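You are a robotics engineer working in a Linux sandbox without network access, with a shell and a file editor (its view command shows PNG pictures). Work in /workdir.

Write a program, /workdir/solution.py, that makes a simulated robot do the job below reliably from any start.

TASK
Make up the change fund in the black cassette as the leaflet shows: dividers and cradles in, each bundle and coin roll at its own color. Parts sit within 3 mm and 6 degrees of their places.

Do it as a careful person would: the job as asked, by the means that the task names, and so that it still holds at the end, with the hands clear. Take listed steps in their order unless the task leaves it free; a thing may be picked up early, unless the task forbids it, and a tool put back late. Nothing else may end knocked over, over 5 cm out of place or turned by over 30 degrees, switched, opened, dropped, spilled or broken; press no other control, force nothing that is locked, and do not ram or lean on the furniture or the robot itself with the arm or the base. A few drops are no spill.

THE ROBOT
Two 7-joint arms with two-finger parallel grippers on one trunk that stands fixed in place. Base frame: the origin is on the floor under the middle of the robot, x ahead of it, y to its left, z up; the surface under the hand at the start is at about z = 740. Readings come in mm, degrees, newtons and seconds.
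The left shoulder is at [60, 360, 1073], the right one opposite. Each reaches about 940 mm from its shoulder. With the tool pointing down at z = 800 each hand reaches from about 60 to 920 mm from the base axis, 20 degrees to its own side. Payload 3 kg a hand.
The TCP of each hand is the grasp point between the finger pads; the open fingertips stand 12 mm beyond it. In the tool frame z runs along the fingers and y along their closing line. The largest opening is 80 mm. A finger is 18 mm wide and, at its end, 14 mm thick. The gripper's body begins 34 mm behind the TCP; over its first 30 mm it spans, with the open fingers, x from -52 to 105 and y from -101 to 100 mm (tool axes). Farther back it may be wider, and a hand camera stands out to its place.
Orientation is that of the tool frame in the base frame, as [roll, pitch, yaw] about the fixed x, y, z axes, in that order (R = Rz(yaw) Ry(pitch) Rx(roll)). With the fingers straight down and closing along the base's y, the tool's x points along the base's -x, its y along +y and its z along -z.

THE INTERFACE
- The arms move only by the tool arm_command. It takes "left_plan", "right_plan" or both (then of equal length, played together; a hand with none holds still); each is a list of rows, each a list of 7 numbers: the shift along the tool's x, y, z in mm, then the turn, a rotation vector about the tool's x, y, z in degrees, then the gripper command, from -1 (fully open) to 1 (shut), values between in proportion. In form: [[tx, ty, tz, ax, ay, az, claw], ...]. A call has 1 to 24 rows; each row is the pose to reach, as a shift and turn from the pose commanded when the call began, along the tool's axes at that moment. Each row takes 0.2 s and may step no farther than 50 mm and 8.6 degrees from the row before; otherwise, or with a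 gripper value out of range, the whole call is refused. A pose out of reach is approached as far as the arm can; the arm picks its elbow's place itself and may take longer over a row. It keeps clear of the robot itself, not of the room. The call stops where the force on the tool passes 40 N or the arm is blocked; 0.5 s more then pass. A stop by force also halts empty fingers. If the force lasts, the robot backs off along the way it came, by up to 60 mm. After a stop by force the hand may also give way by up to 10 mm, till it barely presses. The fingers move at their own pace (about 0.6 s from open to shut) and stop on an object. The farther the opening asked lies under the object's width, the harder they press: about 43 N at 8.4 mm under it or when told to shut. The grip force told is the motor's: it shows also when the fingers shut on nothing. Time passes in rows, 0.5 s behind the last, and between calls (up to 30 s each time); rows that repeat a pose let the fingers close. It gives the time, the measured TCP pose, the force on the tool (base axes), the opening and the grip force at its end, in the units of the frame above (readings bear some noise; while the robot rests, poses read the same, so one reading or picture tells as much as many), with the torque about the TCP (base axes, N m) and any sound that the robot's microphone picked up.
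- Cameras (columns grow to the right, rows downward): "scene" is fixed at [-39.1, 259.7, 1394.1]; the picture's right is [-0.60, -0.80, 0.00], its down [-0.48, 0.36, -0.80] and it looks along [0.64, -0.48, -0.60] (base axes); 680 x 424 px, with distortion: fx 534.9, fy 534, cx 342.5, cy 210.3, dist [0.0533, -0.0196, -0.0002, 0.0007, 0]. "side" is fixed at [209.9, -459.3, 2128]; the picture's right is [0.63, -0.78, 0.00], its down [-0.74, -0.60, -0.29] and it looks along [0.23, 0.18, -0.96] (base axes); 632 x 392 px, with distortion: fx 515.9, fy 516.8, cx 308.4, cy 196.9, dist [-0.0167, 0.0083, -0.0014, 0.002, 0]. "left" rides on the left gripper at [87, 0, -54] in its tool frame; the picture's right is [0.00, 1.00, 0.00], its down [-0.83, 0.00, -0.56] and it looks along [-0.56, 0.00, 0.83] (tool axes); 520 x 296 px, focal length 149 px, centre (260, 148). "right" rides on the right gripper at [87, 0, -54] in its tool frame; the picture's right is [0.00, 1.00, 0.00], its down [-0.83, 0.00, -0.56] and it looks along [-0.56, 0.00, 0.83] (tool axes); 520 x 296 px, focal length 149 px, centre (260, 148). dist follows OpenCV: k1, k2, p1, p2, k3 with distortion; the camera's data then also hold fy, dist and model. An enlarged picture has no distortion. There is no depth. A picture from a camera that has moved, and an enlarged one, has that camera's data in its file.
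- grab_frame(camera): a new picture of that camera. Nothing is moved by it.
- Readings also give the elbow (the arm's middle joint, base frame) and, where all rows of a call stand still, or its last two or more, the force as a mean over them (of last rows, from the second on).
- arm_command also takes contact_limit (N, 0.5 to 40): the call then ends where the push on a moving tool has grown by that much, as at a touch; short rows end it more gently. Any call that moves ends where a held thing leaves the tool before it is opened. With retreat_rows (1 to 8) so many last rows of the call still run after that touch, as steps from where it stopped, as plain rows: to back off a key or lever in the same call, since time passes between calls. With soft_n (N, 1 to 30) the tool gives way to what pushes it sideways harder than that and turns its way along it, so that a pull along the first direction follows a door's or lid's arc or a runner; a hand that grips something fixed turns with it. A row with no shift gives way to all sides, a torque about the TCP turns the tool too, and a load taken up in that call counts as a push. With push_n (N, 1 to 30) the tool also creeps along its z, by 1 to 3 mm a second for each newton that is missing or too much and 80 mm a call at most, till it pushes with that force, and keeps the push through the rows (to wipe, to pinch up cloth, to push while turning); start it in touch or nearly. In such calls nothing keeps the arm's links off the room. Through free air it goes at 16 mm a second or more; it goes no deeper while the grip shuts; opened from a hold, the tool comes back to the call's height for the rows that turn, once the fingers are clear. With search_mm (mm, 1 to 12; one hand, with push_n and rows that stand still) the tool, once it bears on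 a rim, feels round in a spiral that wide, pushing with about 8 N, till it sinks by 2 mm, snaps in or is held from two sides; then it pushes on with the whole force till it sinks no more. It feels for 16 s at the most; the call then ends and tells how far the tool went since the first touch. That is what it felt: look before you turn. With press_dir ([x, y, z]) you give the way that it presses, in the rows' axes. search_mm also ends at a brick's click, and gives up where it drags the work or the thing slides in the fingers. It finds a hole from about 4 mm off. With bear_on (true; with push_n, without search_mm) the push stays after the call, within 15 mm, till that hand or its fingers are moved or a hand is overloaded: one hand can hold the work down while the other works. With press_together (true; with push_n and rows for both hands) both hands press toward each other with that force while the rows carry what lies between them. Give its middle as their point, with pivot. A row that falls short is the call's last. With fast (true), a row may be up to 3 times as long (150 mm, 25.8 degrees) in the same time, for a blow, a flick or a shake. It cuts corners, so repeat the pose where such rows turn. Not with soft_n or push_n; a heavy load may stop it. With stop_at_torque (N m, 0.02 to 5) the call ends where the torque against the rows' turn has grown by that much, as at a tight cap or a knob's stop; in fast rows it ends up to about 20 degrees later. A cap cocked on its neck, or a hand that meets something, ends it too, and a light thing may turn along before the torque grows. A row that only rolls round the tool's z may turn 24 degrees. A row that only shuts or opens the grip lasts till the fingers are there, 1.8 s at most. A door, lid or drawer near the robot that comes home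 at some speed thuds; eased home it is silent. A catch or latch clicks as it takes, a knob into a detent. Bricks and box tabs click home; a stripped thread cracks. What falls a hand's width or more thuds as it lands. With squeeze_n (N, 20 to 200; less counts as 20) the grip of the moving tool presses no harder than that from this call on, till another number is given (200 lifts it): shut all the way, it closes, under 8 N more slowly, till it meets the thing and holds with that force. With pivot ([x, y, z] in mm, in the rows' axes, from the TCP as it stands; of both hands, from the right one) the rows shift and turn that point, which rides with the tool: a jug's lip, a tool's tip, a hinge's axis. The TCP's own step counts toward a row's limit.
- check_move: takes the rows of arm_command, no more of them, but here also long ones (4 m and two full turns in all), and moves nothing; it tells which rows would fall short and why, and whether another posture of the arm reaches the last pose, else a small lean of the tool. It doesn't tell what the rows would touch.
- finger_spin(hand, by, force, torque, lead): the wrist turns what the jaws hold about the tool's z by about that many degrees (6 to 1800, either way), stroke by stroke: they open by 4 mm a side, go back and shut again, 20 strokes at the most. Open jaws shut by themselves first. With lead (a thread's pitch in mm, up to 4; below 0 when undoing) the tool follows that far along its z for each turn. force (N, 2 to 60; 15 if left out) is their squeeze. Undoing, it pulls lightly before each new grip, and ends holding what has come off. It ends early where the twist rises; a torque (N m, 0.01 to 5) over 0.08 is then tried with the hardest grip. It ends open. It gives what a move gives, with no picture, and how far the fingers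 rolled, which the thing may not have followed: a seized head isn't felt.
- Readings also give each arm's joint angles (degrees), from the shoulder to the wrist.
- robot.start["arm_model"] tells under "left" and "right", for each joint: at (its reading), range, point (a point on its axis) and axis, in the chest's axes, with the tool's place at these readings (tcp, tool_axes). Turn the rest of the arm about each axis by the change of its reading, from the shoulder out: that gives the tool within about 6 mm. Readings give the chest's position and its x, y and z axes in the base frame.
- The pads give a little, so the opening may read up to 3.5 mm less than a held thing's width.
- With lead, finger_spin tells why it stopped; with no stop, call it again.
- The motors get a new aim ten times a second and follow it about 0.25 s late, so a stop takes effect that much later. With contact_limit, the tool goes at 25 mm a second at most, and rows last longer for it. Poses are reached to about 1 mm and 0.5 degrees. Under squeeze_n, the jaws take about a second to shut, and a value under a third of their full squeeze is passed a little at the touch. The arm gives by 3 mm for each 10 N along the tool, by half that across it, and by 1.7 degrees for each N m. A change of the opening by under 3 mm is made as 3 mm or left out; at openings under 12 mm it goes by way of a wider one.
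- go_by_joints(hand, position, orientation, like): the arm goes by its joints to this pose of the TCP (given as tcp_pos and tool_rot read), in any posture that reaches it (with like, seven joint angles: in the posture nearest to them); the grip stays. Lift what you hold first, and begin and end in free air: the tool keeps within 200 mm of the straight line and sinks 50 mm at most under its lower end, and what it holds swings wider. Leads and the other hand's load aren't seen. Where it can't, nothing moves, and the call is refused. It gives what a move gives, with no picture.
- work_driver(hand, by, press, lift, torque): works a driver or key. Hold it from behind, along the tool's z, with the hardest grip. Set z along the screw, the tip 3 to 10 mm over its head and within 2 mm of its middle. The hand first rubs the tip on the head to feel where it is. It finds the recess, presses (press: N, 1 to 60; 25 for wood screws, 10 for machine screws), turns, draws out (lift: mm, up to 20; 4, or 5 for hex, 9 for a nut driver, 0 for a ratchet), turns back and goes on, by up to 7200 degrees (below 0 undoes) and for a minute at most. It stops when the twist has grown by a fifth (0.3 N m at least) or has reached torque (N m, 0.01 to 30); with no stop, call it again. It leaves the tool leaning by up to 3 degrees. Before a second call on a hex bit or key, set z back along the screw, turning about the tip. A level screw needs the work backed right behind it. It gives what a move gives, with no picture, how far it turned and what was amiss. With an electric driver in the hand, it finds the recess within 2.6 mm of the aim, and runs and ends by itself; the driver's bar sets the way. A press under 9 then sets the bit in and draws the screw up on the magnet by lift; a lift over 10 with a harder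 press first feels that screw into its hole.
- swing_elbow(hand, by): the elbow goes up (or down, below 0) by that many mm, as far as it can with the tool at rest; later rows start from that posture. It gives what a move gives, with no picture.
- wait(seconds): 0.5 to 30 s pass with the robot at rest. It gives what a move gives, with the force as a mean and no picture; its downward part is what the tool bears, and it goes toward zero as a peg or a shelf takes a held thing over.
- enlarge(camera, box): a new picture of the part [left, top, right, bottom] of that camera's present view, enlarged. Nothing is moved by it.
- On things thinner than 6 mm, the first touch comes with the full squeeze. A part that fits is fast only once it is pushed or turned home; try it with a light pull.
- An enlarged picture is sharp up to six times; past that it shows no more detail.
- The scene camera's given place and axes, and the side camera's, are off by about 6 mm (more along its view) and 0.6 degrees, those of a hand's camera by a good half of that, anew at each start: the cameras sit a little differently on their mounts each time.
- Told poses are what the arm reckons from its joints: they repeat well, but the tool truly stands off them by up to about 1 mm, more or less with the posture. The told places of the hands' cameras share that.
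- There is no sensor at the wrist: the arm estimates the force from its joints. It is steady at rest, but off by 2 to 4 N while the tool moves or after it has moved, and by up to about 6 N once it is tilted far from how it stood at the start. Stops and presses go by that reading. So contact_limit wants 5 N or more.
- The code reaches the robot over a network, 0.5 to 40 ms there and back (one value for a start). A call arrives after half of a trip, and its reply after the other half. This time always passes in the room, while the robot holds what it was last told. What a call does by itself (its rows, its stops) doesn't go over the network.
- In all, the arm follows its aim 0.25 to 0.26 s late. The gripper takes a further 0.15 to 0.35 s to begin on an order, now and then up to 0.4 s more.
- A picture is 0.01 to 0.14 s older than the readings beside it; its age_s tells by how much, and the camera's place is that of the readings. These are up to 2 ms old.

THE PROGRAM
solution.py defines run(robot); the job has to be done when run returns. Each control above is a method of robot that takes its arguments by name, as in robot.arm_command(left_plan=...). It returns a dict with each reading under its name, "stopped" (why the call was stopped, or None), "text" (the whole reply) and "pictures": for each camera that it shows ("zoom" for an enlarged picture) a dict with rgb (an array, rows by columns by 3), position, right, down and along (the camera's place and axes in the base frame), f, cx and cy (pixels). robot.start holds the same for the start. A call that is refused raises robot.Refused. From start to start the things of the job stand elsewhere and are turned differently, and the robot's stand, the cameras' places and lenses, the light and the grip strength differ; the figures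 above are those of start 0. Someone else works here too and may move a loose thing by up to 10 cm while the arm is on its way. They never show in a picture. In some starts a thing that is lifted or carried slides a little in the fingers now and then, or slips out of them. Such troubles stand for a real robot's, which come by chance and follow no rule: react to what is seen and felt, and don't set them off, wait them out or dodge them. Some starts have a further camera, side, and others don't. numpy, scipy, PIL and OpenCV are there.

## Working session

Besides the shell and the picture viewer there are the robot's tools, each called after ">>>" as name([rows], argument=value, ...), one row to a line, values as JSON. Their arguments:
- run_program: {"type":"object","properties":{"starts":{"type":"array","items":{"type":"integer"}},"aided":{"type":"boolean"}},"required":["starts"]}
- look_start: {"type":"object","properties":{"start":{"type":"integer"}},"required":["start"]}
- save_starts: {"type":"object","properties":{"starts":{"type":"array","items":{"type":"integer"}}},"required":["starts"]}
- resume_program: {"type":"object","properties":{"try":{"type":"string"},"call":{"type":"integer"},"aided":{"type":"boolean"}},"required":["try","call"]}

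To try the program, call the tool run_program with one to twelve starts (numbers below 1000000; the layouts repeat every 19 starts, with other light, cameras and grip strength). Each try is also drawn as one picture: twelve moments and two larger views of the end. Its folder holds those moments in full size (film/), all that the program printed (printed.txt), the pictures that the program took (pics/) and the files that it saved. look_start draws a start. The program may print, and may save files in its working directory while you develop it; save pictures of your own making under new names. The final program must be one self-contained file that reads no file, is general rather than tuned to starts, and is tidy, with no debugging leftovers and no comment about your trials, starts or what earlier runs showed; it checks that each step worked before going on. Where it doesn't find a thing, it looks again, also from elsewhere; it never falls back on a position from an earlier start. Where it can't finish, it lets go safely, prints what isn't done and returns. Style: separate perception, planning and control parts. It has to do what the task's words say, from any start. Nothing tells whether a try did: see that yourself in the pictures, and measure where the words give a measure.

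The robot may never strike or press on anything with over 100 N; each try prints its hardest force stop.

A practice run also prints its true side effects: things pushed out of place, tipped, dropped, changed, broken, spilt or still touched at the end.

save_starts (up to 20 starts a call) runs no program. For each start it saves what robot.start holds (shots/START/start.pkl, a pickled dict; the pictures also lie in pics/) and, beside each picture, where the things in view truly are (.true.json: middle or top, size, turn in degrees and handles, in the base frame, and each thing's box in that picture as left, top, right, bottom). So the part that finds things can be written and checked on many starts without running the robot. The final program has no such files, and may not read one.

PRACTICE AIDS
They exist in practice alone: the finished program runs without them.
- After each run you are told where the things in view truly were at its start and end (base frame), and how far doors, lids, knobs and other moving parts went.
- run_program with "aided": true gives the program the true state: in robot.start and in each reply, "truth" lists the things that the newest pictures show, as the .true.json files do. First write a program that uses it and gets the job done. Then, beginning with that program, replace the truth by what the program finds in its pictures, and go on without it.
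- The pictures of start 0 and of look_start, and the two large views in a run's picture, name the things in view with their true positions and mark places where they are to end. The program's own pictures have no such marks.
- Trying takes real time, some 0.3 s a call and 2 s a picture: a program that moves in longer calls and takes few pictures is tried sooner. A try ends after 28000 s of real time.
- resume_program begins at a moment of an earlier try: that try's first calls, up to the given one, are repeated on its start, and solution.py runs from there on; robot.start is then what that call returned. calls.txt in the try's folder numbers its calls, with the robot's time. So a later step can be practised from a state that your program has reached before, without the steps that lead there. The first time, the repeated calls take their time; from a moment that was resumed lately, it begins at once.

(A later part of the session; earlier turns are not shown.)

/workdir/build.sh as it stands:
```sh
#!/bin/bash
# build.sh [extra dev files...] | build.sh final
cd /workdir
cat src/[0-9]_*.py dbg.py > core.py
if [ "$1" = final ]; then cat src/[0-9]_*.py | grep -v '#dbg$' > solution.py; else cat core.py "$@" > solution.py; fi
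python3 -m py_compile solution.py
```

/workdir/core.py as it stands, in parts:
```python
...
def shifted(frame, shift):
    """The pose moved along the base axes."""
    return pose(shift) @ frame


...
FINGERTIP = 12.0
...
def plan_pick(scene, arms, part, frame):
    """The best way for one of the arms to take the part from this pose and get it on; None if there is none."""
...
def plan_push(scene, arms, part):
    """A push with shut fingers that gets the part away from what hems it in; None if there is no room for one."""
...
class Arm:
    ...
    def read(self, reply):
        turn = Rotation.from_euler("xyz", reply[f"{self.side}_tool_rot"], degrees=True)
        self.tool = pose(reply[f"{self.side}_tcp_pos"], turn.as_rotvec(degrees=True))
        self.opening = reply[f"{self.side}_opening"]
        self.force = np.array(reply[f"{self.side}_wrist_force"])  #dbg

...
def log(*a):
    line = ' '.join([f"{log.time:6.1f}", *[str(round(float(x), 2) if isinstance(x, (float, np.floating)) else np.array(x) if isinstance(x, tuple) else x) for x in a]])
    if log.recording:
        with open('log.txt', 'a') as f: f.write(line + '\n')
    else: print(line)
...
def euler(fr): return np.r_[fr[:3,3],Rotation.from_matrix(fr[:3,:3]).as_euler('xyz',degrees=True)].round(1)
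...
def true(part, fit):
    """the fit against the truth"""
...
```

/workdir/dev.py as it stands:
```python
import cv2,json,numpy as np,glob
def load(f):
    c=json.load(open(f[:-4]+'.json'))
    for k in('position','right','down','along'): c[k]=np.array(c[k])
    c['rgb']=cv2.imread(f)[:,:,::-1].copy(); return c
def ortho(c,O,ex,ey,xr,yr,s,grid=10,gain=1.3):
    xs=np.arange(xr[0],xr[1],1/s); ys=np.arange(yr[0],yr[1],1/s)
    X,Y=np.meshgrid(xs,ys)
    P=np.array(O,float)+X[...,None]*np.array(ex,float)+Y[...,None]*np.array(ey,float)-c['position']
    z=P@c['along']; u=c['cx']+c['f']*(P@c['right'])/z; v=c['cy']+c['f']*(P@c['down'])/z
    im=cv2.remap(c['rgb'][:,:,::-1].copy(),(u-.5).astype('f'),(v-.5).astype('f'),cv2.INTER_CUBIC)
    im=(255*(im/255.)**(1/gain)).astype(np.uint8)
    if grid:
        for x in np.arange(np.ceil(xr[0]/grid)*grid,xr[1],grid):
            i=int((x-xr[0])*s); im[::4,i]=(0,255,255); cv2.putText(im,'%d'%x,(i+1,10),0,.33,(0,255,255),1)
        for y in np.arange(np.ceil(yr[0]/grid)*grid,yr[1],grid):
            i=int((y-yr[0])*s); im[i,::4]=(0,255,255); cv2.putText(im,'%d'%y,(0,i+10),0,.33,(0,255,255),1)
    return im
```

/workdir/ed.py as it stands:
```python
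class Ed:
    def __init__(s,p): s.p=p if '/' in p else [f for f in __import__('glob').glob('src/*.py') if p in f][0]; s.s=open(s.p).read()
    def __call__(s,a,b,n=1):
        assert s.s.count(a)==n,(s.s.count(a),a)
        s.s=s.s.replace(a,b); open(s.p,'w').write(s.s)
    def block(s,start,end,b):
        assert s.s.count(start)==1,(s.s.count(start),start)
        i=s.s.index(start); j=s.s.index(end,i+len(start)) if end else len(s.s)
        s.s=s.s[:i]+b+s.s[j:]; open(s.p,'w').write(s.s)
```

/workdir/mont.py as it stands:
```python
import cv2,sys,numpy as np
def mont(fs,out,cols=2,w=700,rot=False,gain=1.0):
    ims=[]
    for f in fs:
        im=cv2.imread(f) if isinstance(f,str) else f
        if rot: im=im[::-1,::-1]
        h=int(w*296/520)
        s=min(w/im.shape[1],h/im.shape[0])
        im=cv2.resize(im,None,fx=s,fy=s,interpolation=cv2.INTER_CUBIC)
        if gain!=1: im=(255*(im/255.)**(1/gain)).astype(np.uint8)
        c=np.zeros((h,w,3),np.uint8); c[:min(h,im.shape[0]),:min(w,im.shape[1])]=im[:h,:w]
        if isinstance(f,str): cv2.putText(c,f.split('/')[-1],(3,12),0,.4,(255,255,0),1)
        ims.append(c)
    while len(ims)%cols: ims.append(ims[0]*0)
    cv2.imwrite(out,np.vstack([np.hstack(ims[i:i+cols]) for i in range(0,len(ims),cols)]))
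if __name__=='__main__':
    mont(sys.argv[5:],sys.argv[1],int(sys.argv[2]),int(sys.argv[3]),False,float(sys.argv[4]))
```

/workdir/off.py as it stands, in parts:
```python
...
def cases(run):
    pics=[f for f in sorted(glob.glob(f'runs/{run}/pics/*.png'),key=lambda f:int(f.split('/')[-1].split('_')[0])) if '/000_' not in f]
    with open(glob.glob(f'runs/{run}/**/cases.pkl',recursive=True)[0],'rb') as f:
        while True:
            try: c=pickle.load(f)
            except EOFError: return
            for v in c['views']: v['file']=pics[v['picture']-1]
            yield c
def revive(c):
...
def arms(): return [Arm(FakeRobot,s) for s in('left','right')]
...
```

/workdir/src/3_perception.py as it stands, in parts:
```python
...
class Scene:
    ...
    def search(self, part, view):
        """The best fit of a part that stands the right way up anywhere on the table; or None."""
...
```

```bash
cd /workdir && cat > l.sh <<'E'
#!/bin/bash
# l.sh run t0 t1 [exclude]
awk -v a=${2:-0} -v b=${3:-99999} '$1>=a && $1<=b' runs/$1/log.txt | grep -v -E "settle|way up|  cassette q=0.[6-9]${4:+|$4}" | sed -e 's/the force on the tool changed by as much.*miss/contact/' -e 's/stopped in //' -e 's/  */ /g' -e 's/\[ /[/g' -e 's/ s=[0-9.]*//' | cut -c1-${W:-150}
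E
chmod +x l.sh; ./l.sh 015_start13 20 330 | head -90
```

```text
 20.5 locate cassette q=0.89 c=0.77 e=560 [675.3 -82.5 738.9 0. -0.3 -0.1]
 25.0 locate cassette q=0.85 c=0.96 e=669 [677.2 -81.8 739.7 0.3 -0.2 -0. ]
 25.0 calibrated [675.11 -79.67 740. 0.04 0. 0.02] [2.86 0.34 -1.14 0.28 -0.05 -0.11]
 30.3 leaflet q=0.92 c=0.96 e=156 [884.1 -7.5 738.4 -1.5 31. 2.1]
 32.6 survey blue bundle q=0.86 c=0.99 e=239 [617.6 273.3 778.3 0.4 -0. -10.6] ERR [0.6 0.3 0.3] yaw 0 tilt 0
 32.6 survey red bundle q=0.93 c=1.00 e=217 [631.6 348.1 778. 0.2 0. -10.6] ERR [-0.4 1.1 -0. ] yaw 0 tilt 0
 32.6 survey yellow bundle q=0.84 c=1.00 e=179 [610.3 235.8 778. 0. 0.1 -10.6] ERR [0.3 0.8 -0. ] yaw 0 tilt 0
 32.6 survey purple bundle q=0.92 c=0.99 e=212 [624.7 310.7 778. 0.1 0. -10.5] ERR [0.7 0.7 -0. ] yaw 0 tilt 0
 32.6 survey divider q=0.80 c=0.99 e=151 [589.5 123.6 767.1 -0. -0. -10.6] ERR [0.5 0.6 0.1] yaw 0 tilt 0
 32.6 survey divider q=0.96 c=0.83 e=277 [666.2 76.6 767. 0. -0.2 -0.2] ERR [0.2 2.6 5. ] yaw -0 tilt 0
 32.6 survey divider q=0.87 c=1.00 e=167 [602.6 196. 767.1 0. -0. -10.6] ERR [-0.4 -2. 0.1] yaw 0 tilt 0
 44.5 locate cassette q=0.87 c=1.00 e=494 [677.4 -83.8 743.3 -0.2 -0.3 -0.5]
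 49.2 locate cassette q=0.86 c=0.96 e=649 [679. -80.6 742.4 0. -0.3 -0.5]
 54.1 locate cassette q=0.88 c=0.84 e=620 [679.1 -82.5 741.3 -0.4 -0.2 -0.3]
 58.9 locate cassette q=0.88 c=0.93 e=714 [676.7 -84.2 742.5 -0.3 -0. -0.5]
 58.9 calibrated [675.3 -81.07 739.67 0.06 0.05 -0.03] [0.36 -2.81 1.02 0.18 0.51 -0.19]
 64.1 survey orange cradle q=0.74 c=1.00 e=99 [542.3 -311.7 753.9 0.4 -0.1 30.8] ERR [-0.7 -0.7 0.9] yaw 90 tilt 0
 64.1 survey green cradle q=0.92 c=0.98 e=178 [609.3 -476.5 752.2 0.3 -0.4 53. ] ERR [-0.7 -0.5 -0.8] yaw -90 tilt 0
 64.1 survey blue cradle q=0.95 c=1.00 e=160 [497.3 -221. 753.2 0.1 -0.1 16.2] ERR [0.3 -1. 0.2] yaw 89 tilt 0
 64.1 survey red cradle None 
 64.1 survey orange roll q=0.88 c=1.00 e=62 [796.2 -401.7 757.3 0. -0. -4.6] ERR [0.2 -0.7 0.3] yaw 89 tilt 90
 64.1 survey blue roll q=0.83 c=0.97 e=50 [791.9 -454. 755.9 -0. -0.1 -3.9] ERR [-0.1 -1. -0.1] yaw -90 tilt 90
 64.1 survey red roll q=0.96 c=1.00 e=76 [799.4 -350. 754.7 -0. -0. -4.1] ERR [0.4 -0. -0.3] yaw 90 tilt 90
 64.1 survey green roll q=0.79 c=0.69 e=63 [802.9 -298.2 754.2 -0. -0.1 -3.1] ERR [0.9 -0.2 0.2] yaw -89 tilt 90
 70.0 survey red cradle None 
 74.6 survey red cradle q=0.99 c=1.00 e=185 [425.5 -321.6 753.9 0.9 -0.2 -64.5] ERR [-0.5 -0.6 0.9] yaw 89 tilt 0
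 74.6 == divider
 74.6 pick left [0. 0. 21.] [0. 0. -1.] cost 0.0 opening 28.0
 81.3 track divider q=0.81 c=1.00 e=260 [0.2 -0.9 -0.2 -1.9 -0.2 -0. ] ERR [0.8 -0.3 -0.1] yaw 0 tilt 0
 85.0 opening 0.0 11.6 [1.5 -2.6 1.7]
 92.1 in hand 0.79 [0.6 -0.5 -1.5 -0.2 0.6 0.1] ERR [0.2 -0.1 1.3] yaw -0 tilt 2
 99.4 stop: row 17 (left hand): contact [-0.43 -0.55 -4.16 -0.1 -0.19 0.21] F [0.3 -0.7 1.3] op 11.2
 99.4 sunk [0.4 -0.54 1.16 0.1 -0.19 -0.21]
 101.3 opening 18.0 18.2 [0.4 -1.2 1. ]
 104.7 track divider q=0.95 c=1.00 e=296 [-0.4 0.8 -0.5 -0.7 -0.1 0.2] ERR [-0.1 0.4 1. ] yaw 0 tilt 0
 104.7 result divider [0.91 0.66]
 104.7 == divider
 104.7 pick left [0. 0. 21.] [0. 0. -1.] cost 0.0 opening 15.0
 108.1 track divider q=0.89 c=1.00 e=354 [-0.1 -2.1 -2.6 0.1 0. -0. ] ERR [0.2 0.4 2.4] yaw -0 tilt 0
 111.4 stop: row 5 (left hand): contact [-0.36 -0.68 -9.35 0.01 0.11 -0.26] F [-0.1 -0.7 1.8] op 15.2
 112.2 opening 15.0 15.5 [-0.8 -0.9 2. ]
 113.1 SETBACK the fingers missed it
 126.6 track divider q=0.94 c=0.96 e=520 [0.8 2.1 0.3 -0.1 0.3 0. ] ERR [0.4 0.1 0.4] yaw 0 tilt 0
 126.6 explored divider q=0.83 c=0.96 e=878 [666.2 74.2 762.5 0.2 0.1 179.8] ERR [0.2 0.2 0.5] yaw -0 tilt 0
 151.6 track divider q=0.97 c=0.97 e=1294 [0.2 0.1 0.4 0.2 0.1 -0. ] ERR [0.4 0.3 0.9] yaw -0 tilt 0
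 151.6 examined divider [666.4 74.3 762.9 -0. 0. 179.7] ERR [0.4 0.3 0.9] yaw -0 tilt 0
 151.6 pick left [-20. 0. 21.] [-0. 0. -1.] cost 2.0 opening 24.0
 157.1 track divider q=0.92 c=1.00 e=245 [-0. -0.2 0.2 -0.5 0.2 -0. ] ERR [0.4 0.1 1. ] yaw -0 tilt 0
 159.5 stop: row 4 (left hand): the force on the tool passed its limit at 40 N (the readings are from after the stop); the commanded pose is now the m
 160.3 opening 24.0 24.1 [-0.6 -1.9 0.4]
 161.2 SETBACK the fingers missed it
 174.7 track divider q=0.90 c=1.00 e=475 [-0.1 0.2 0.3 0.1 -0.5 -0.2] ERR [0.3 0.3 0.7] yaw 0 tilt 0
 174.7 explored divider q=0.83 c=0.96 e=865 [666.2 74.3 762.8 -0.2 -0.1 -0.2] ERR [0.2 0.3 0.8] yaw -0 tilt 0
 199.1 track divider q=0.96 c=0.97 e=1273 [0.2 0.2 0.2 0.2 0.1 -0. ] ERR [0.4 0.4 1. ] yaw -0 tilt 0
 199.1 examined divider [666.4 74.4 763. 0. -0. -0.3] ERR [0.4 0.4 1. ] yaw -0 tilt 0
 199.1 pick left [-20. 0. 21.] [0. 0. -1.] cost 2.0 opening 24.0
 204.6 track divider q=0.95 c=1.00 e=318 [-0.3 -0.1 -0.1 0.2 0.1 0. ] ERR [0.1 0.3 0.9] yaw -0 tilt 0
 207.2 stop: row 5 (left hand): contact [0.15 0.21 -10.7 0.09 0.15 -0.07] F [0.4 -2.2 1. ] op 23.8
 207.9 opening 24.0 23.8 [0.6 -2.2 1. ]
 208.8 SETBACK the fingers missed it
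 222.4 track divider q=0.93 c=0.96 e=501 [0.2 -0.1 -0.3 0. 0.2 0.1] ERR [0.4 0.2 0.4] yaw 0 tilt 0
 222.4 explored divider q=0.84 c=0.96 e=897 [666.3 74.2 762.4 0.2 0.1 179.8] ERR [0.3 0.2 0.4] yaw -0 tilt 0
 246.7 track divider q=0.95 c=0.97 e=1276 [-0.2 0.2 0.3 0.1 0.2 -0. ] ERR [0.1 0.3 0.7] yaw -0 tilt 0
 246.7 examined divider [666.1 74.3 762.7 0.1 -0. 179.7] ERR [0.1 0.3 0.7] yaw -0 tilt 0
 246.7 pick left [0. 0. 26.01] [0.12 -0. -0.99] cost 3.1 opening 24.0
 252.4 track divider q=0.96 c=1.00 e=270 [-0.1 -0. 0.5 -0.3 0.2 -0. ] ERR [0.1 0.3 1.2] yaw -0 tilt 0
 255.1 stop: row 4 (left hand): contact [-0.13 -0.71 -6.14 0.05 0.03 -0.12] F [0.2 -1. 1.6] op 24.1
 255.8 opening 24.0 24.1 [0.3 -1.1 1.6]
 256.7 SETBACK the fingers missed it
 270.3 track divider q=0.93 c=0.96 e=507 [0. -0.2 0.4 -0.1 0.1 0. ] ERR [0.5 0. 0.8] yaw 0 tilt 0
 270.3 explored divider q=0.85 c=0.97 e=870 [666.4 74.2 762.7 0.2 0.1 179.7] ERR [0.4 0.2 0.7] yaw -0 tilt 0
 295.0 track divider q=0.89 c=0.98 e=1226 [0.1 0.1 -0.3 0.3 0. -0. ] ERR [0.5 0.4 0.4] yaw -0 tilt 0
 295.0 examined divider [666.5 74.4 762.4 -0. 0.1 179.7] ERR [0.5 0.4 0.4] yaw -0 tilt 0
 295.0 pick left [-20. 0. 25.] [-0. 0. -1.] cost 4.4 opening 24.0
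 301.2 track divider q=0.93 c=1.00 e=257 [-0.4 0. 0.4 0.1 0.3 -0. ] ERR [0.1 0.4 0.8] yaw -0 tilt 0
 303.8 stop: row 4 (left hand): contact [0.02 -0.62 -6.7 0.04 -0.19 -0.19] F [-0.2 -2. 1.1] op 23.8
 304.5 opening 24.0 23.8 [-0.3 -1.9 1. ]
 305.5 SETBACK the fingers missed it
 319.0 track divider q=0.91 c=0.96 e=484 [-0.1 0.2 -0.2 -0.1 -0.2 -0.1] ERR [0.4 0.2 0.6] yaw 0 tilt 0
 319.0 explored divider q=0.87 c=0.97 e=959 [666.3 74.2 762.7 0.2 0.1 179.8] ERR [0.3 0.2 0.7] yaw -0 tilt 0
```

View /workdir/runs/015_start13/film.png

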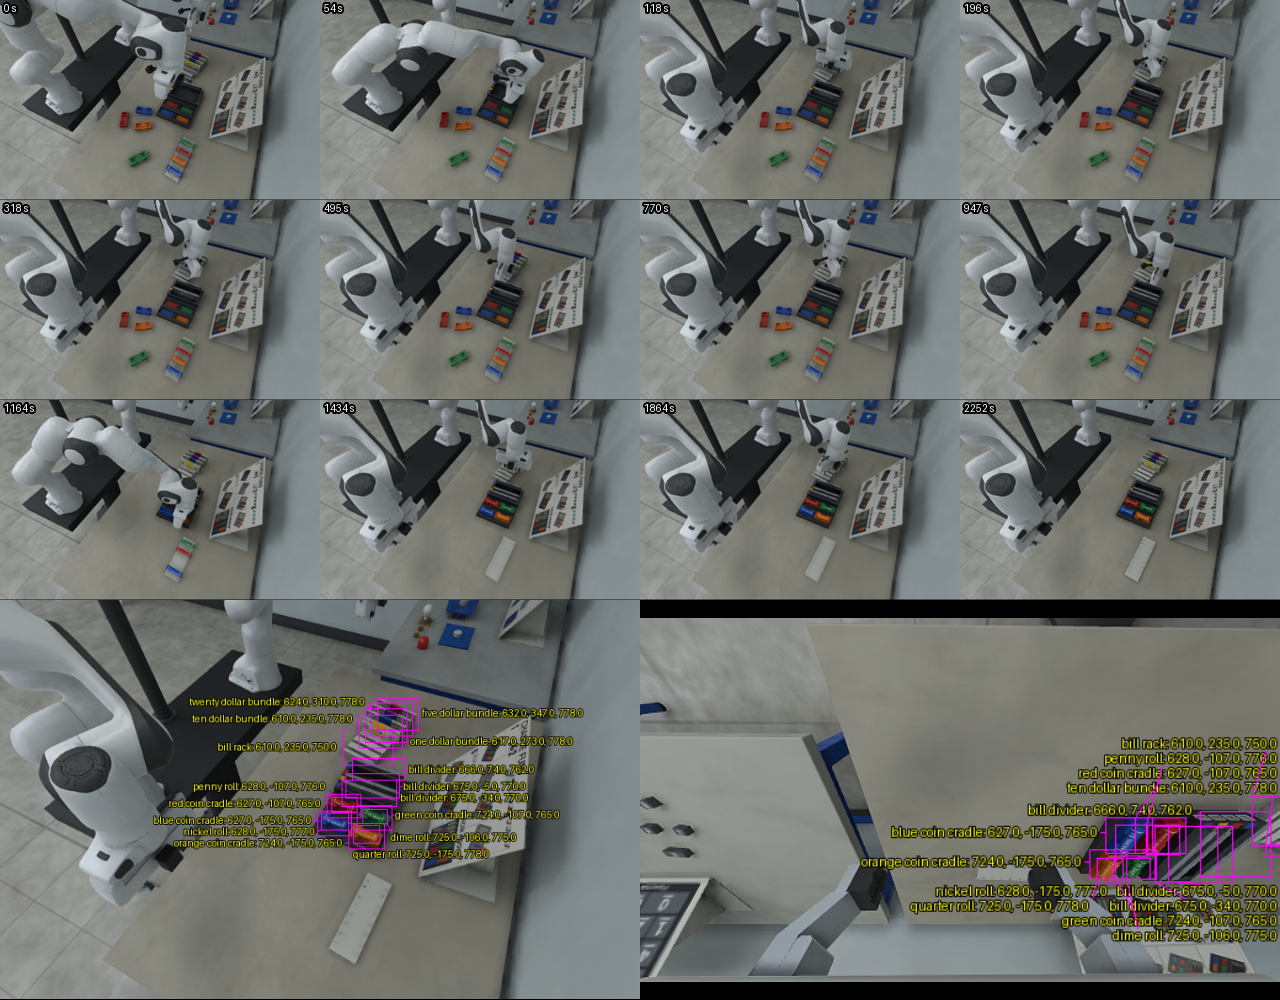

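```bash
cd /workdir && python3 - <<'E'
import json,glob,numpy as np
for d in sorted(glob.glob('shots/*'),key=lambda d:int(d.split('/')[1])):
    seen={}
    for f in glob.glob(d+'/pics/*.true.json'):
        t=json.load(open(f)); t=t if isinstance(t,list) else t.get('things',t)
        for x in t: seen[(x['name'],tuple(x['centre']))]=x
    odd=[(k,x.get('yaw')) for k,x in seen.items() if ('divider' in k[0] and abs(k[1][2]-767)>1) or ('bundle' in k[0] and abs(k[1][2]-778)>1) or (k[0].endswith(' roll') and not 753.5<k[1][2]<758)]
    s=int(d.split('/')[1])
    if odd or s%19==13: print(s,s%19,odd,[k[1] for k in seen if 'divider' in k[0]])
E
python3 - <<'E'
import sys; sys.path.insert(0,'/workdir')
import os; os.chdir('/workdir')
from off import *
c=next(cases('015_start13'))
print(c['t'],[t['centre'] for t in c['truth'] if 'divider' in t['name']])
print(open('runs/015_start13/log.txt').readline()[:400])
E
```

```text
13 13 [(('bill divider', (666.0, 74.0, 762.0)), 0.0)] [(589.0, 123.0, 767.0), (666.0, 74.0, 762.0), (603.0, 198.0, 767.0)]
1533 13 [(('bill divider', (666.0, 74.0, 762.0)), 0.0)] [(589.0, 123.0, 767.0), (666.0, 74.0, 762.0), (603.0, 198.0, 767.0)]
32.6 [[589.0, 123.0, 767.0], [666.0, 74.0, 762.0], [603.0, 198.0, 767.0]]
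   3.0 TRUTHFORMAT [{'name': 'bill divider', 'centre': [589.0, 123.0, 767.0], 'size': [176.0, 12.0, 44.0], 'yaw': -11.0, 'tilt': 0, 'foot_top_z': [745.0, 789.0]}, {'name': 'bill divider', 'centre': [666.0, 74.0, 762.0], 'size': [176.0, 12.0, 44.0], 'yaw': 0.0, 'tilt': 0, 'foot_top_z': [740.0, 784.0]}, {'name': 'bill d
```

```bash
cd /workdir && python3 - <<'E'
from ed import Ed
r=Ed('models')
r('np.linspace(-34, FINGERTIP, 13), (0, 0.5, 1))','np.linspace(-34, FINGERTIP, 13), np.linspace(0, 1, 8))')
E
./build.sh; cat > t3.py <<'E'
from off import *
A=arms()
c=[c for c in cases('015_start13') if c['tag']=='track' and 150<c['t']<160][-1]
V,sc,part=revive(c); print(euler(part.frame),euler(sc.cassette.frame),euler(sc.rack.frame),sc.rack.shape.size)
t=time.time(); p=plan_pick(sc,A,part,part.frame); print(p and (p.arm.side,euler(p.grasp.taking),p.opening),time.time()-t)
t=time.time(); q=plan_push(sc,A,part); print(q and (q.arm.side,euler(q.start),euler(q.end)),time.time()-t)
for d in (32,50,70,90,110):
    t=time.time(); p=plan_pick(sc,A,part,shifted(part.frame,-X*d)); print(d,p and (p.arm.side,euler(p.grasp.taking),p.opening),time.time()-t)
E
python3 t3.py
```

```text
[666.4  74.3 762.9  -0.    0.  179.7] [675.2 -79.8 740.1   0.    0.    0. ] [614.4 218.8 740.    0.    0.  -10.6] [120. 268.  20.]
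None 1.8081154823303223
('left', array([769.4,  73.8, 779.9, 180. ,   0. ,  -0.3]), array([731.4,  74. , 779.9, 180. ,   0. ,  -0.3])) 5.675795078277588
32 ('left', array([ 64. ,  -0. ,  27.8, 180. , -28. ,  -0. ]), 28.0) 1.4523227214813232
50 ('left', array([ 64.,  -0.,  21., 180.,   0.,  -0.]), 28.0) 1.0825529098510742
70 ('left', array([ 45.,  -0.,  21., 180.,   0.,  -0.]), 28.0) 0.689769983291626
90 ('left', array([ 20.,  -0.,  21., 180.,   0.,  -0.]), 28.0) 0.28600001335144043
110 ('left', array([  0.,   0.,  21., 180.,   0.,  -0.]), 28.0) 0.12386107444763184
```

```bash
cd /workdir && python3 odd.py 015_start16 015_start12 2>&1 | grep -v "way up" | cut -c1-140; grep -n -B8 -A3 "stopped as it rose" runs/015_start16/log.txt | cut -c1-220
```

```text
##### runs/015_start12
   30.2 survey divider q=0.68 c=0.90 [627.4 43.9 766.6 0.1 0.1 -14.1] ERR [7.4 -5.1 -0.4] yaw 1 tilt 0
   65.8 survey green cradle None
   72.7 survey green cradle None
77.3 == divider
   102.3 astray [-0.35 -0.26 -4. 0.28 0.16 -0.17] F [-3.4 2. 8.6]
133.3 == divider
   145.9 stop: stopped in row 5 (left hand): the held thing left the tool; the commanded pose is now the measured one miss [0.01 -0.01 6.39 
   145.9 DROP divider [619.94 47.68 850.97]
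   145.9 SETBACK it slipped out of the fingers
   158.3 explored divider q=0.84 c=0.93 [619.8 47.8 766.9 -0.1 0.1 -15.1] ERR [-0.2 -0.2 -0.1] yaw -0 tilt 0
   183.0 examined divider [619.8 47.9 767. -0. -0. -15.1] ERR [-0.2 -0.1 -0. ] yaw -0 tilt 0
290.3 == red cradle
   302.9 stop: stopped in row 8 (right hand): the held thing left the tool; the commanded pose is now the measured one miss [57.13 -87.75 -0
   302.9 DROP red cradle [520.91 -289.71 817.94]
   302.9 SETBACK it slipped out of the fingers
   314.1 explored red cradle q=0.86 c=1.00 [481.3 -346.5 753.7 -0.9 -0. 158.6] ERR [0.3 -0.5 0.7] yaw -89 tilt 0
   332.4 examined red cradle [480.9 -346.5 753.8 0.3 -0.3 158.6] ERR [-0.1 -0.5 0.8] yaw -89 tilt 0
382.4 == green roll
   399.3 sunk [-0.08 0.42 5.19 -0.07 -0.02 -0.27]
461.2 == blue bundle
   491.7 result blue bundle [2.26 0.25]
519.2 == yellow bundle
   528.3 stop: stopped in row 4 (left hand): the held thing left the tool; the commanded pose is now the measured one miss [-0.05 0.18 -0.15
   528.3 DROP yellow bundle [649.87 158.42 797.34]
   528.3 SETBACK it slipped out of the fingers
   541.4 explored yellow bundle q=0.97 c=1.00 [649.6 158.1 778.2 -0.3 0. -14.9] ERR [-0.4 -0.9 0.2] yaw 0 tilt 0
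   559.7 examined yellow bundle [649.6 158.2 778. 0.1 0.1 -14.9] ERR [-0.4 -0.8 0. ] yaw 0 tilt 0
   576.0 in hand 0.97 [0.1 -0.2 4.2 -0. -0.2 0.1] ERR [0.3 -0.6 -0.6] yaw -0 tilt 1
##### runs/015_start16
94.4 == divider
   103.6 stop: stopped in row 1 (left hand): the held thing left the tool; the commanded pose is now the measured one miss [0.12 0.33 67.87 
   103.6 DROP divider [663.6 57.4 789.84]
   103.6 SETBACK it slipped out of the fingers
   117.2 explored divider q=0.83 c=0.91 [662.3 58.1 767.1 -0.2 0.1 -10.9] ERR [0.3 0.1 0.1] yaw 0 tilt 0
   143.0 examined divider [662.4 58.3 766.9 -0. -0. -10.9] ERR [0.4 0.3 -0.1] yaw 0 tilt 0
   166.1 sunk [0.08 -0.71 29.85 0.47 -0.59 0.15]
209.4 == orange cradle
   223.7 DROP orange cradle [484.62 -406.67 773.62]
   223.7 SETBACK it slipped out of the fingers
   224.2 stop: stopped in row 1 (right hand): the held thing left the tool; the commanded pose is now the measured one miss [-2.75 -0.79 18.
   224.2 SETBACK the right arm was stopped as it rose
   238.5 explored orange cradle q=0.86 c=1.00 [483.3 -407.6 753. 0.8 -0.8 27.4] ERR [0.3 0.4 -0. ] yaw -90 tilt 0
   257.0 examined orange cradle [483.3 -407.7 752.8 -0.1 -0.1 27.3] ERR [0.3 0.3 -0.2] yaw -90 tilt 0
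281.2 == green cradle
   292.6 stop: stopped in row 4 (right hand): the held thing left the tool; the commanded pose is now the measured one miss [0.24 -0.16 -0.1
   292.6 DROP green cradle [560.55 -620.04 772.85]
   292.6 SETBACK it slipped out of the fingers
   305.9 explored green cradle q=0.87 c=1.00 [560. -620.8 753.1 -0.6 0.3 162.7] ERR [0. 0.2 0.1] yaw -89 tilt 0
   324.1 examined green cradle [560.2 -620.8 752.9 -0.1 0.1 162.6] ERR [0.2 0.2 -0.1] yaw -89 tilt 0
98- 209.4 == orange cradle
99- 209.4  pick right [27.    0.   12.01] [-0.12  0.   -0.99] cost 0.7 opening 56.0
100- 217.9   track orange cradle q=0.90 s=0.90 c=1.00 e=221 [ 0.9 -0.2 -0.8 -0.1 -0.5  0. ] ERR [ 0.4  0.3 -0.2] yaw -90 tilt 0
101- 219.0     settle [ 0.45  0.29  0.48 -0.11  0.16 -0.3 ] 0.47
102- 222.4     opening 0.0 39.5 [-0.4  0.2  0.7]
103- 223.7 DROP orange cradle [ 484.62 -406.67  773.62]
104- 223.7 SETBACK it slipped out of the fingers
105- 224.2     stop: stopped in row 1 (right hand): the held thing left the tool; the commanded pose is now the measured one miss [-2.75 -0.79 18.96 -0.    0.16  0.14] F [-0.8 -1.7 -0.2] op 21.4
106: 224.2 SETBACK the right arm was stopped as it rose
107- 238.5   way up [669, 370, 370, 370, 371, 370, 371]
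108- 238.5   explored orange cradle q=0.86 s=0.86 c=1.00 e=669 [ 483.3 -407.6  753.     0.8   -0.8   27.4] ERR [ 0.3  0.4 -0. ] yaw -90 tilt 0
109- 257.0   track orange cradle q=0.95 s=0.95 c=1.00 e=805 [ 0.1 -0.1 -0.2 -1.2  0.2 -0.1] ERR [ 0.3  0.3 -0.2] yaw -90 tilt 0
```

```bash
cd /workdir && python3 odd.py 015_start11 015_start4 015_start7 015_start9 015_start10 015_start17 2>&1 | grep -v "way up" | cut -c1-140
```

```text
##### runs/015_start10
   31.9 survey divider q=0.56 c=1.00 [601.5 162.7 766.7 -0. -0. 7.3] ERR [-1.5 -3.3 -0.3] yaw -2 tilt 0
253.7 == orange roll
   271.1 sunk [0.43 0.47 8.66 0.15 -0.2 -0.43]
##### runs/015_start11
   64.9 survey orange cradle q=0.50 c=0.81 [396. -370.9 753. 0.1 0.1 38. ] ERR [14. -10.9 0. ] yaw -71 tilt 0
   70.6 survey orange cradle None
74.3 == divider
   88.8 explored divider q=0.84 c=0.90 [652.5 99.4 766.8 -0.2 0.1 -16.1] ERR [-0.5 0.4 -0.2] yaw -0 tilt 0
   113.0 examined divider [652.5 99.1 767. -0.5 0.1 -16.1] ERR [-0.5 0.1 0. ] yaw -0 tilt 0
141.3 == divider
   154.3 explored divider q=0.85 c=1.00 [673.9 172.8 766.8 -0.7 -0. 163.9] ERR [-0.1 0.8 -0.2] yaw -0 tilt 0
   178.2 examined divider [674. 172.1 766.6 0.1 -0.1 164. ] ERR [0. 0.1 -0.4] yaw -0 tilt 0
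   188.8 SETBACK the fingers missed it
   200.7 explored divider q=0.83 c=0.87 [663.3 135.8 766.8 0.5 0.1 -16. ] ERR [-0.7 -0.2 -0.2] yaw -0 tilt 0
   225.0 examined divider [663.1 135.7 767.1 -0.1 0.1 -16.1] ERR [-0.9 -0.3 0.1] yaw -0 tilt 0
250.7 == divider
   263.7 explored divider q=0.87 c=1.00 [673.8 173. 766.5 -0.8 0. 163.9] ERR [-0.2 1. -0.5] yaw -0 tilt 0
   288.0 examined divider [673.9 172.1 767.2 0.1 -0.1 164. ] ERR [-0.1 0.1 0.2] yaw -0 tilt 0
   298.9 SETBACK the fingers missed it
   310.8 explored divider q=0.79 c=0.91 [673.8 172.4 767.1 0.5 0.2 -16.1] ERR [-0.2 0.4 0.1] yaw -0 tilt 0
   338.3 examined divider [673.9 172.2 766.8 -0. 0.1 -16.1] ERR [-0.1 0.2 -0.2] yaw -0 tilt 0
   348.6 SETBACK the fingers missed it
   360.5 explored divider q=0.80 c=0.92 [673.6 172.1 766.9 0.6 -0.1 163.9] ERR [-0.4 0.1 -0.1] yaw -0 tilt 0
   383.8 examined divider [674. 172. 766.8 0.1 -0.1 164. ] ERR [0. 0. -0.2] yaw -0 tilt 0
410.0 == orange cradle
   425.1 stop: stopped in row 2 (right hand): the held thing left the tool; the commanded pose is now the measured one miss [-0. -0. 0.5 0.0
   425.1 DROP orange cradle [382.24 -360.13 802.01]
   425.1 SETBACK it slipped out of the fingers
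   437.6 explored orange cradle q=0.88 c=1.00 [392.7 -363.9 752.7 0. 0.2 -170.3] ERR [-0.3 -0.9 -0.3] yaw 90 tilt 0
   454.9 examined orange cradle [392.6 -363.8 752.6 0.1 -0.1 -170.3] ERR [-0.4 -0.8 -0.4] yaw 90 tilt 0
505.2 == blue cradle
   516.4 stop: stopped in row 4 (right hand): the held thing left the tool; the commanded pose is now the measured one miss [-0.65 1.14 -0.0
   516.4 DROP blue cradle [577.4 -224.12 809.62]
   516.4 SETBACK it slipped out of the fingers
   527.9 explored blue cradle q=0.90 c=1.00 [568.8 -250.1 774.4 -0.4 0.1 -170.7] ERR [-0.2 -1.1 -0.6] yaw -90 tilt 0
   546.3 examined blue cradle [568.8 -250.2 774.6 0.1 -0.1 -170.7] ERR [-0.2 -1.2 -0.4] yaw -90 tilt 0
570.5 == red cradle
   585.7 in hand 0.94 [-0. -0.2 1.5 0. -3.6 0.3] ERR [0. -1.2 -1.2] yaw -90 tilt 4
687.8 == blue bundle
   705.3 explored blue bundle q=0.76 c=0.92 [710.6 270.6 774.1 140.4 1.6 162.7] ERR [14.6 25.6 -3.9] yaw -1 tilt 0
   726.4 track blue bundle q=0.21 c=0.44 [3.2 -1.7 -4.9 0.4 -0.8 0.2] ERR [17.9 24. -8.8] yaw -1 tilt 0
   746.8 examined blue bundle [695.4 244.9 778.3 -0. 0. -16.1] ERR [-0.6 -0.1 0.3] yaw -0 tilt 0
   760.5 stop: stopped in row 7 (left hand): the held thing left the tool; the commanded pose is now the measured one miss [-9.78 38.34 4.23
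   760.5 DROP blue bundle [634.93 26.66 846.1 ]
   760.5 SETBACK it slipped out of the fingers
   773.3 explored blue bundle q=0.92 c=1.00 [649.5 68.9 765.1 89.8 0.1 -9.2] ERR [-0.5 -0.1 0.1] yaw 1 tilt 90
   792.1 examined blue bundle [649.7 68.7 765. 89.8 0.2 -9.2] ERR [-0.3 -0.3 0. ] yaw 1 tilt 90
   804.5 handover [480. 0. 930. 44.47 0. -5.17] [0. 0. 30.01] [-0.12 0. -0.99]
   829.1 in hand 1.0 [-0.1 -0.3 5.9 -0. -1.2 -0.1] ERR [-0. -0.7 0.1] yaw 0 tilt 2
840.5 == red bundle
   857.3 explored red bundle q=0.86 c=0.90 [671. 258.7 777.4 -179.9 0.3 -5.8] ERR [-1. 0.7 -0.6] yaw 0 tilt 0
   874.3 examined red bundle [671.5 258.1 777.9 0. 0.1 -5.9] ERR [-0.5 0.1 -0.1] yaw 0 tilt 0
901.7 == yellow bundle
   914.5 explored yellow bundle q=0.88 c=1.00 [658.3 145.3 777.8 0.2 -0.2 174.1] ERR [-0.7 0.3 -0.2] yaw 0 tilt 0
   932.4 examined yellow bundle [658.2 145.1 777.9 -0.1 -0.1 174. ] ERR [-0.8 0.1 -0.1] yaw 0 tilt 0
959.2 == purple bundle
   972.0 explored purple bundle q=0.86 c=1.00 [666.6 220.7 778.1 -0.2 -0.1 174. ] ERR [-1.4 0.7 0.1] yaw 0 tilt 0
   989.2 examined purple bundle [667.1 220.1 777.8 -0.1 -0.2 174. ] ERR [-0.9 0.1 -0.2] yaw 0 tilt 0
##### runs/015_start17
   32.0 survey divider q=0.59 c=1.00 [628.8 191.3 766.9 -0. 0. 4.1] ERR [-1.2 2.3 -0.1] yaw 0 tilt 0
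   60.8 survey green roll q=0.74 c=0.74 [741.4 -313.5 754.2 -0. 0. -4.5] ERR [-6.6 0.5 0.2] yaw 89 tilt 90
123.1 == divider
   144.0 astray [-0.8 -0.63 -4.08 -0.13 -0.24 -0.14] F [-2.5 2.6 9.3]
228.0 == red cradle
   232.0 track red cradle q=0.04 c=0.00 [0.7 -0.4 -1.1 -0.7 0.1 0.2] ERR [-70.8 70.1 -1.5] yaw -89 tilt 0
   232.0 SETBACK it is not where it was seen
   244.2 explored red cradle q=0.88 c=1.00 [523.5 -500. 752.1 -0.6 -0. 161.6] ERR [0.5 1. -0.9] yaw -89 tilt 0
   262.8 examined red cradle [523.4 -500.2 752.2 -0.5 -0.1 161.6] ERR [0.4 0.8 -0.8] yaw -89 tilt 0
419.9 == red bundle
   447.6 result red bundle [2.43 0.22]
##### runs/015_start4
   61.1 survey blue roll q=0.77 c=0.75 [745.7 -484.4 756. -0. -0.1 -9.6] ERR [-0.3 4.6 -0. ] yaw -87 tilt 90
   61.1 survey green roll q=0.74 c=0.73 [776.8 -335.5 754.1 0. 0.1 -11.8] ERR [-5.2 2.5 0.1] yaw -89 tilt 90
61.1 == divider
   90.3 astray [-0.73 -0.61 -4.18 -0.08 -0.08 0.01] F [2. 0.7 4.9]
148.2 == orange cradle
   157.0 track orange cradle q=0.02 c=0.00 [0.9 -1.2 0. 0.5 1.5 -0.9] ERR [25.7 75. 0.8] yaw 88 tilt 0
   157.0 SETBACK it is not where it was seen
   169.2 explored orange cradle q=0.80 c=1.00 [559.7 -393.1 752.5 0.4 -0.1 -0.6] ERR [-0.3 -0.1 -0.5] yaw -90 tilt 0
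   187.6 examined orange cradle [559.5 -393. 753. 0. 0.1 -0.7] ERR [-0.5 -0. -0. ] yaw -90 tilt 0
##### runs/015_start7
   30.8 survey divider q=0.55 c=1.00 [669.6 135.6 767. 0.1 0. -3.4] ERR [1.6 -2.4 -0. ] yaw -0 tilt 0
69.4 == divider
   96.2 sunk [-0.6 0.03 26.91 0.1 -0.27 0.21]
   100.3 in hand 0.91 [0.5 -0.3 -1.1 -0.1 -4.2 -0.1] ERR [-0. -0.7 0.2] yaw -0 tilt 4
   106.6 astray [-0.4 -0.48 -4.23 0.12 0.03 0. ] F [-2. 2.4 7.9]
##### runs/015_start9
58.2 == divider
   85.7 astray [-0.56 -0.44 -4.48 0.09 -0.18 0.03] F [-4.2 3.2 7.3]
90.8 == divider
   112.2 astray [-0.39 -0.55 -4.55 0.05 -0.28 -0.04] F [0.8 0.4 5.4]
117.3 == divider
   137.3 astray [-0.75 -0.24 -4.32 0.1 -0.19 0.01] F [-0.9 2.4 8.2]
245.2 == orange roll
   259.4 in hand 0.7 [-0.3 -0. -1.2 -0. -3.3 0.3] ERR [0.4 -0.2 1.3] yaw 90 tilt 91
   262.9 astray [-1.12 0.16 -5.36 -0.21 -0.87 -0.04] F [0.2 0.7 4.7]
   262.9 sunk [1.44 0.17 2.28 0.22 -0.87 0.03]
   268.2 result orange roll [2.48 0.82]
```

```bash
cd /workdir && cat > t3.py <<'E'
from off import *
last=None
for c in cases('015_start11'):
    r=[(t['centre'],t['yaw']) for t in c['truth'] if t['name']=='bill rack']
    if r and r!=last: print(c['t'],c['tag'],r); last=r
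E
python3 t3.py; ./l.sh 015_start11 792 860 | head -30
cat > acc.py <<'E'
import sys,glob,re,numpy as np
np.set_printoptions(precision=2,suppress=True,linewidth=200)
res={}
for run in sorted(sum((glob.glob(f'runs/{a}*') for a in sys.argv[1:]),[])):
    if run.endswith('015_start14') or run.endswith('015_start2'): continue
    L=open(run+'/log.txt').read().splitlines(); nums=lambda l,i:np.array(re.findall(r'\[([^]]*)\]',l)[i].split(),float)
    for i,l in enumerate(L):
        if ' result ' in l and 'ERR' in L[i-1]:
            kind=re.search(r'(divider|cradle|roll|bundle)',l).group(1)
            sunk=[m for m in L[i-8:i] if ' sunk ' in m]
            res.setdefault(kind,[]).append(np.r_[nums(l,0),nums(L[i-1],1),nums(sunk[-1],0)[:3] if sunk else [0,0,0]])
for k,v in res.items():
    v=np.array(v); print(k,len(v),'cols: dist ang | err xyz | sunk xyz'); print('  mean',v.mean(0)); print('  std ',v.std(0)); print('  max ',np.abs(v).max(0))
E
python3 acc.py 014 015
```

```text
88.8 review [([685.0, 209.0, 750.0], -16.0)]
773.3 review [([658.0, 145.0, 750.0], -6.0)]
 792.1 track blue bundle q=0.85 c=1.00 e=598 [0.2 -0.2 -0.1 -0. 0.1 -0. ] ERR [-0.3 -0.3 0. ] yaw 1 tilt 90
 792.1 examined blue bundle [649.7 68.7 765. 89.8 0.2 -9.2] ERR [-0.3 -0.3 0. ] yaw 1 tilt 90
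 792.1 pick left [-64. 8.6 0. ] [0. -1. -0.] cost 0.0 opening 78.0
 796.7 track blue bundle q=1.00 c=1.00 e=260 [0. -0.2 0.3 0.2 -0. -0. ] ERR [-0.3 -0.5 0.3] yaw 1 tilt 90
 801.5 opening 0.0 65.6 [-0.1 0. 5.9]
 804.5 in hand 0.9 [0.1 -1.5 0.1 0.4 -0.5 -0.9] ERR [-0.7 -0. 0.5] yaw 1 tilt 89
 804.5 handover [480. 0. 930. 44.47 0. -5.17] [0. 0. 30.01] [-0.12 0. -0.99]
 808.0 in hand 0.94 [-1.3 -0.9 -0.3 0.3 0.6 -0.6] ERR [0.1 0.6 0.5] yaw 1 tilt 44
 816.5 opening 0.0 10.3 [0.9 0.3 -1.8]
 818.3 opening 80.0 79.4 [0.5 1.1 -0.4]
 826.7 locate cassette q=0.69 c=0.82 e=319 [625.3 -131.2 739.4 -0.8 -0. 0.1]
 826.7 cassette q=0.00 c=0.00 e=0 [-0.2 -1. 0.6 0. -0. -0.1]
 829.1 in hand 1.0 [-0.1 -0.3 5.9 -0. -1.2 -0.1] ERR [-0. -0.7 0.1] yaw 0 tilt 2
 835.0 sunk [1.16 0.33 0.71 0.07 -0.05 -0.29]
 837.2 opening 16.8 17.2 [-0.4 1.2 0.1]
 840.5 track blue bundle q=0.99 c=1.00 e=192 [0.9 -1.2 -0.1 -0.9 0.2 -0.1] ERR [0.4 -1.5 -0.1] yaw -0 tilt 0
 840.5 result blue bundle [2.09 0.72]
 840.5 == red bundle
 857.3 explored red bundle q=0.86 c=0.90 e=235 [671. 258.7 777.4 -179.9 0.3 -5.8] ERR [-1. 0.7 -0.6] yaw 0 tilt 0
divider 47 cols: dist ang | err xyz | sunk xyz
  mean [ 1.07  0.47 -0.08 -0.18  0.19  0.47 -0.26  0.97]
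  std  [0.29 0.34 0.55 0.51 0.58 0.22 0.22 0.35]
  max  [1.96 1.94 1.3  1.1  1.3  0.86 0.64 1.84]
cradle 63 cols: dist ang | err xyz | sunk xyz
  mean [ 0.52  0.21  0.   -0.18 -0.39  0.45  0.06  0.08]
  std  [0.15 0.1  0.45 0.59 0.36 0.23 0.23 0.26]
  max  [0.85 0.51 1.3  1.4  1.1  0.89 0.55 0.89]
roll 63 cols: dist ang | err xyz | sunk xyz
  mean [ 1.31  0.91 -0.69 -0.19  1.13  0.21  0.01  0.44]
  std  [0.41 0.15 0.46 0.55 0.47 0.33 0.28 0.4 ]
  max  [2.48 1.38 2.1  1.3  2.3  1.44 1.02 2.28]
bundle 60 cols: dist ang | err xyz | sunk xyz
  mean [ 0.76  0.27  0.4  -0.22 -0.3   0.59 -0.16  0.38]
  std  [0.51 0.12 0.47 0.57 0.43 0.43 0.29 0.29]
  max  [2.43 0.72 1.6  1.5  1.1  1.45 0.97 0.97]
```

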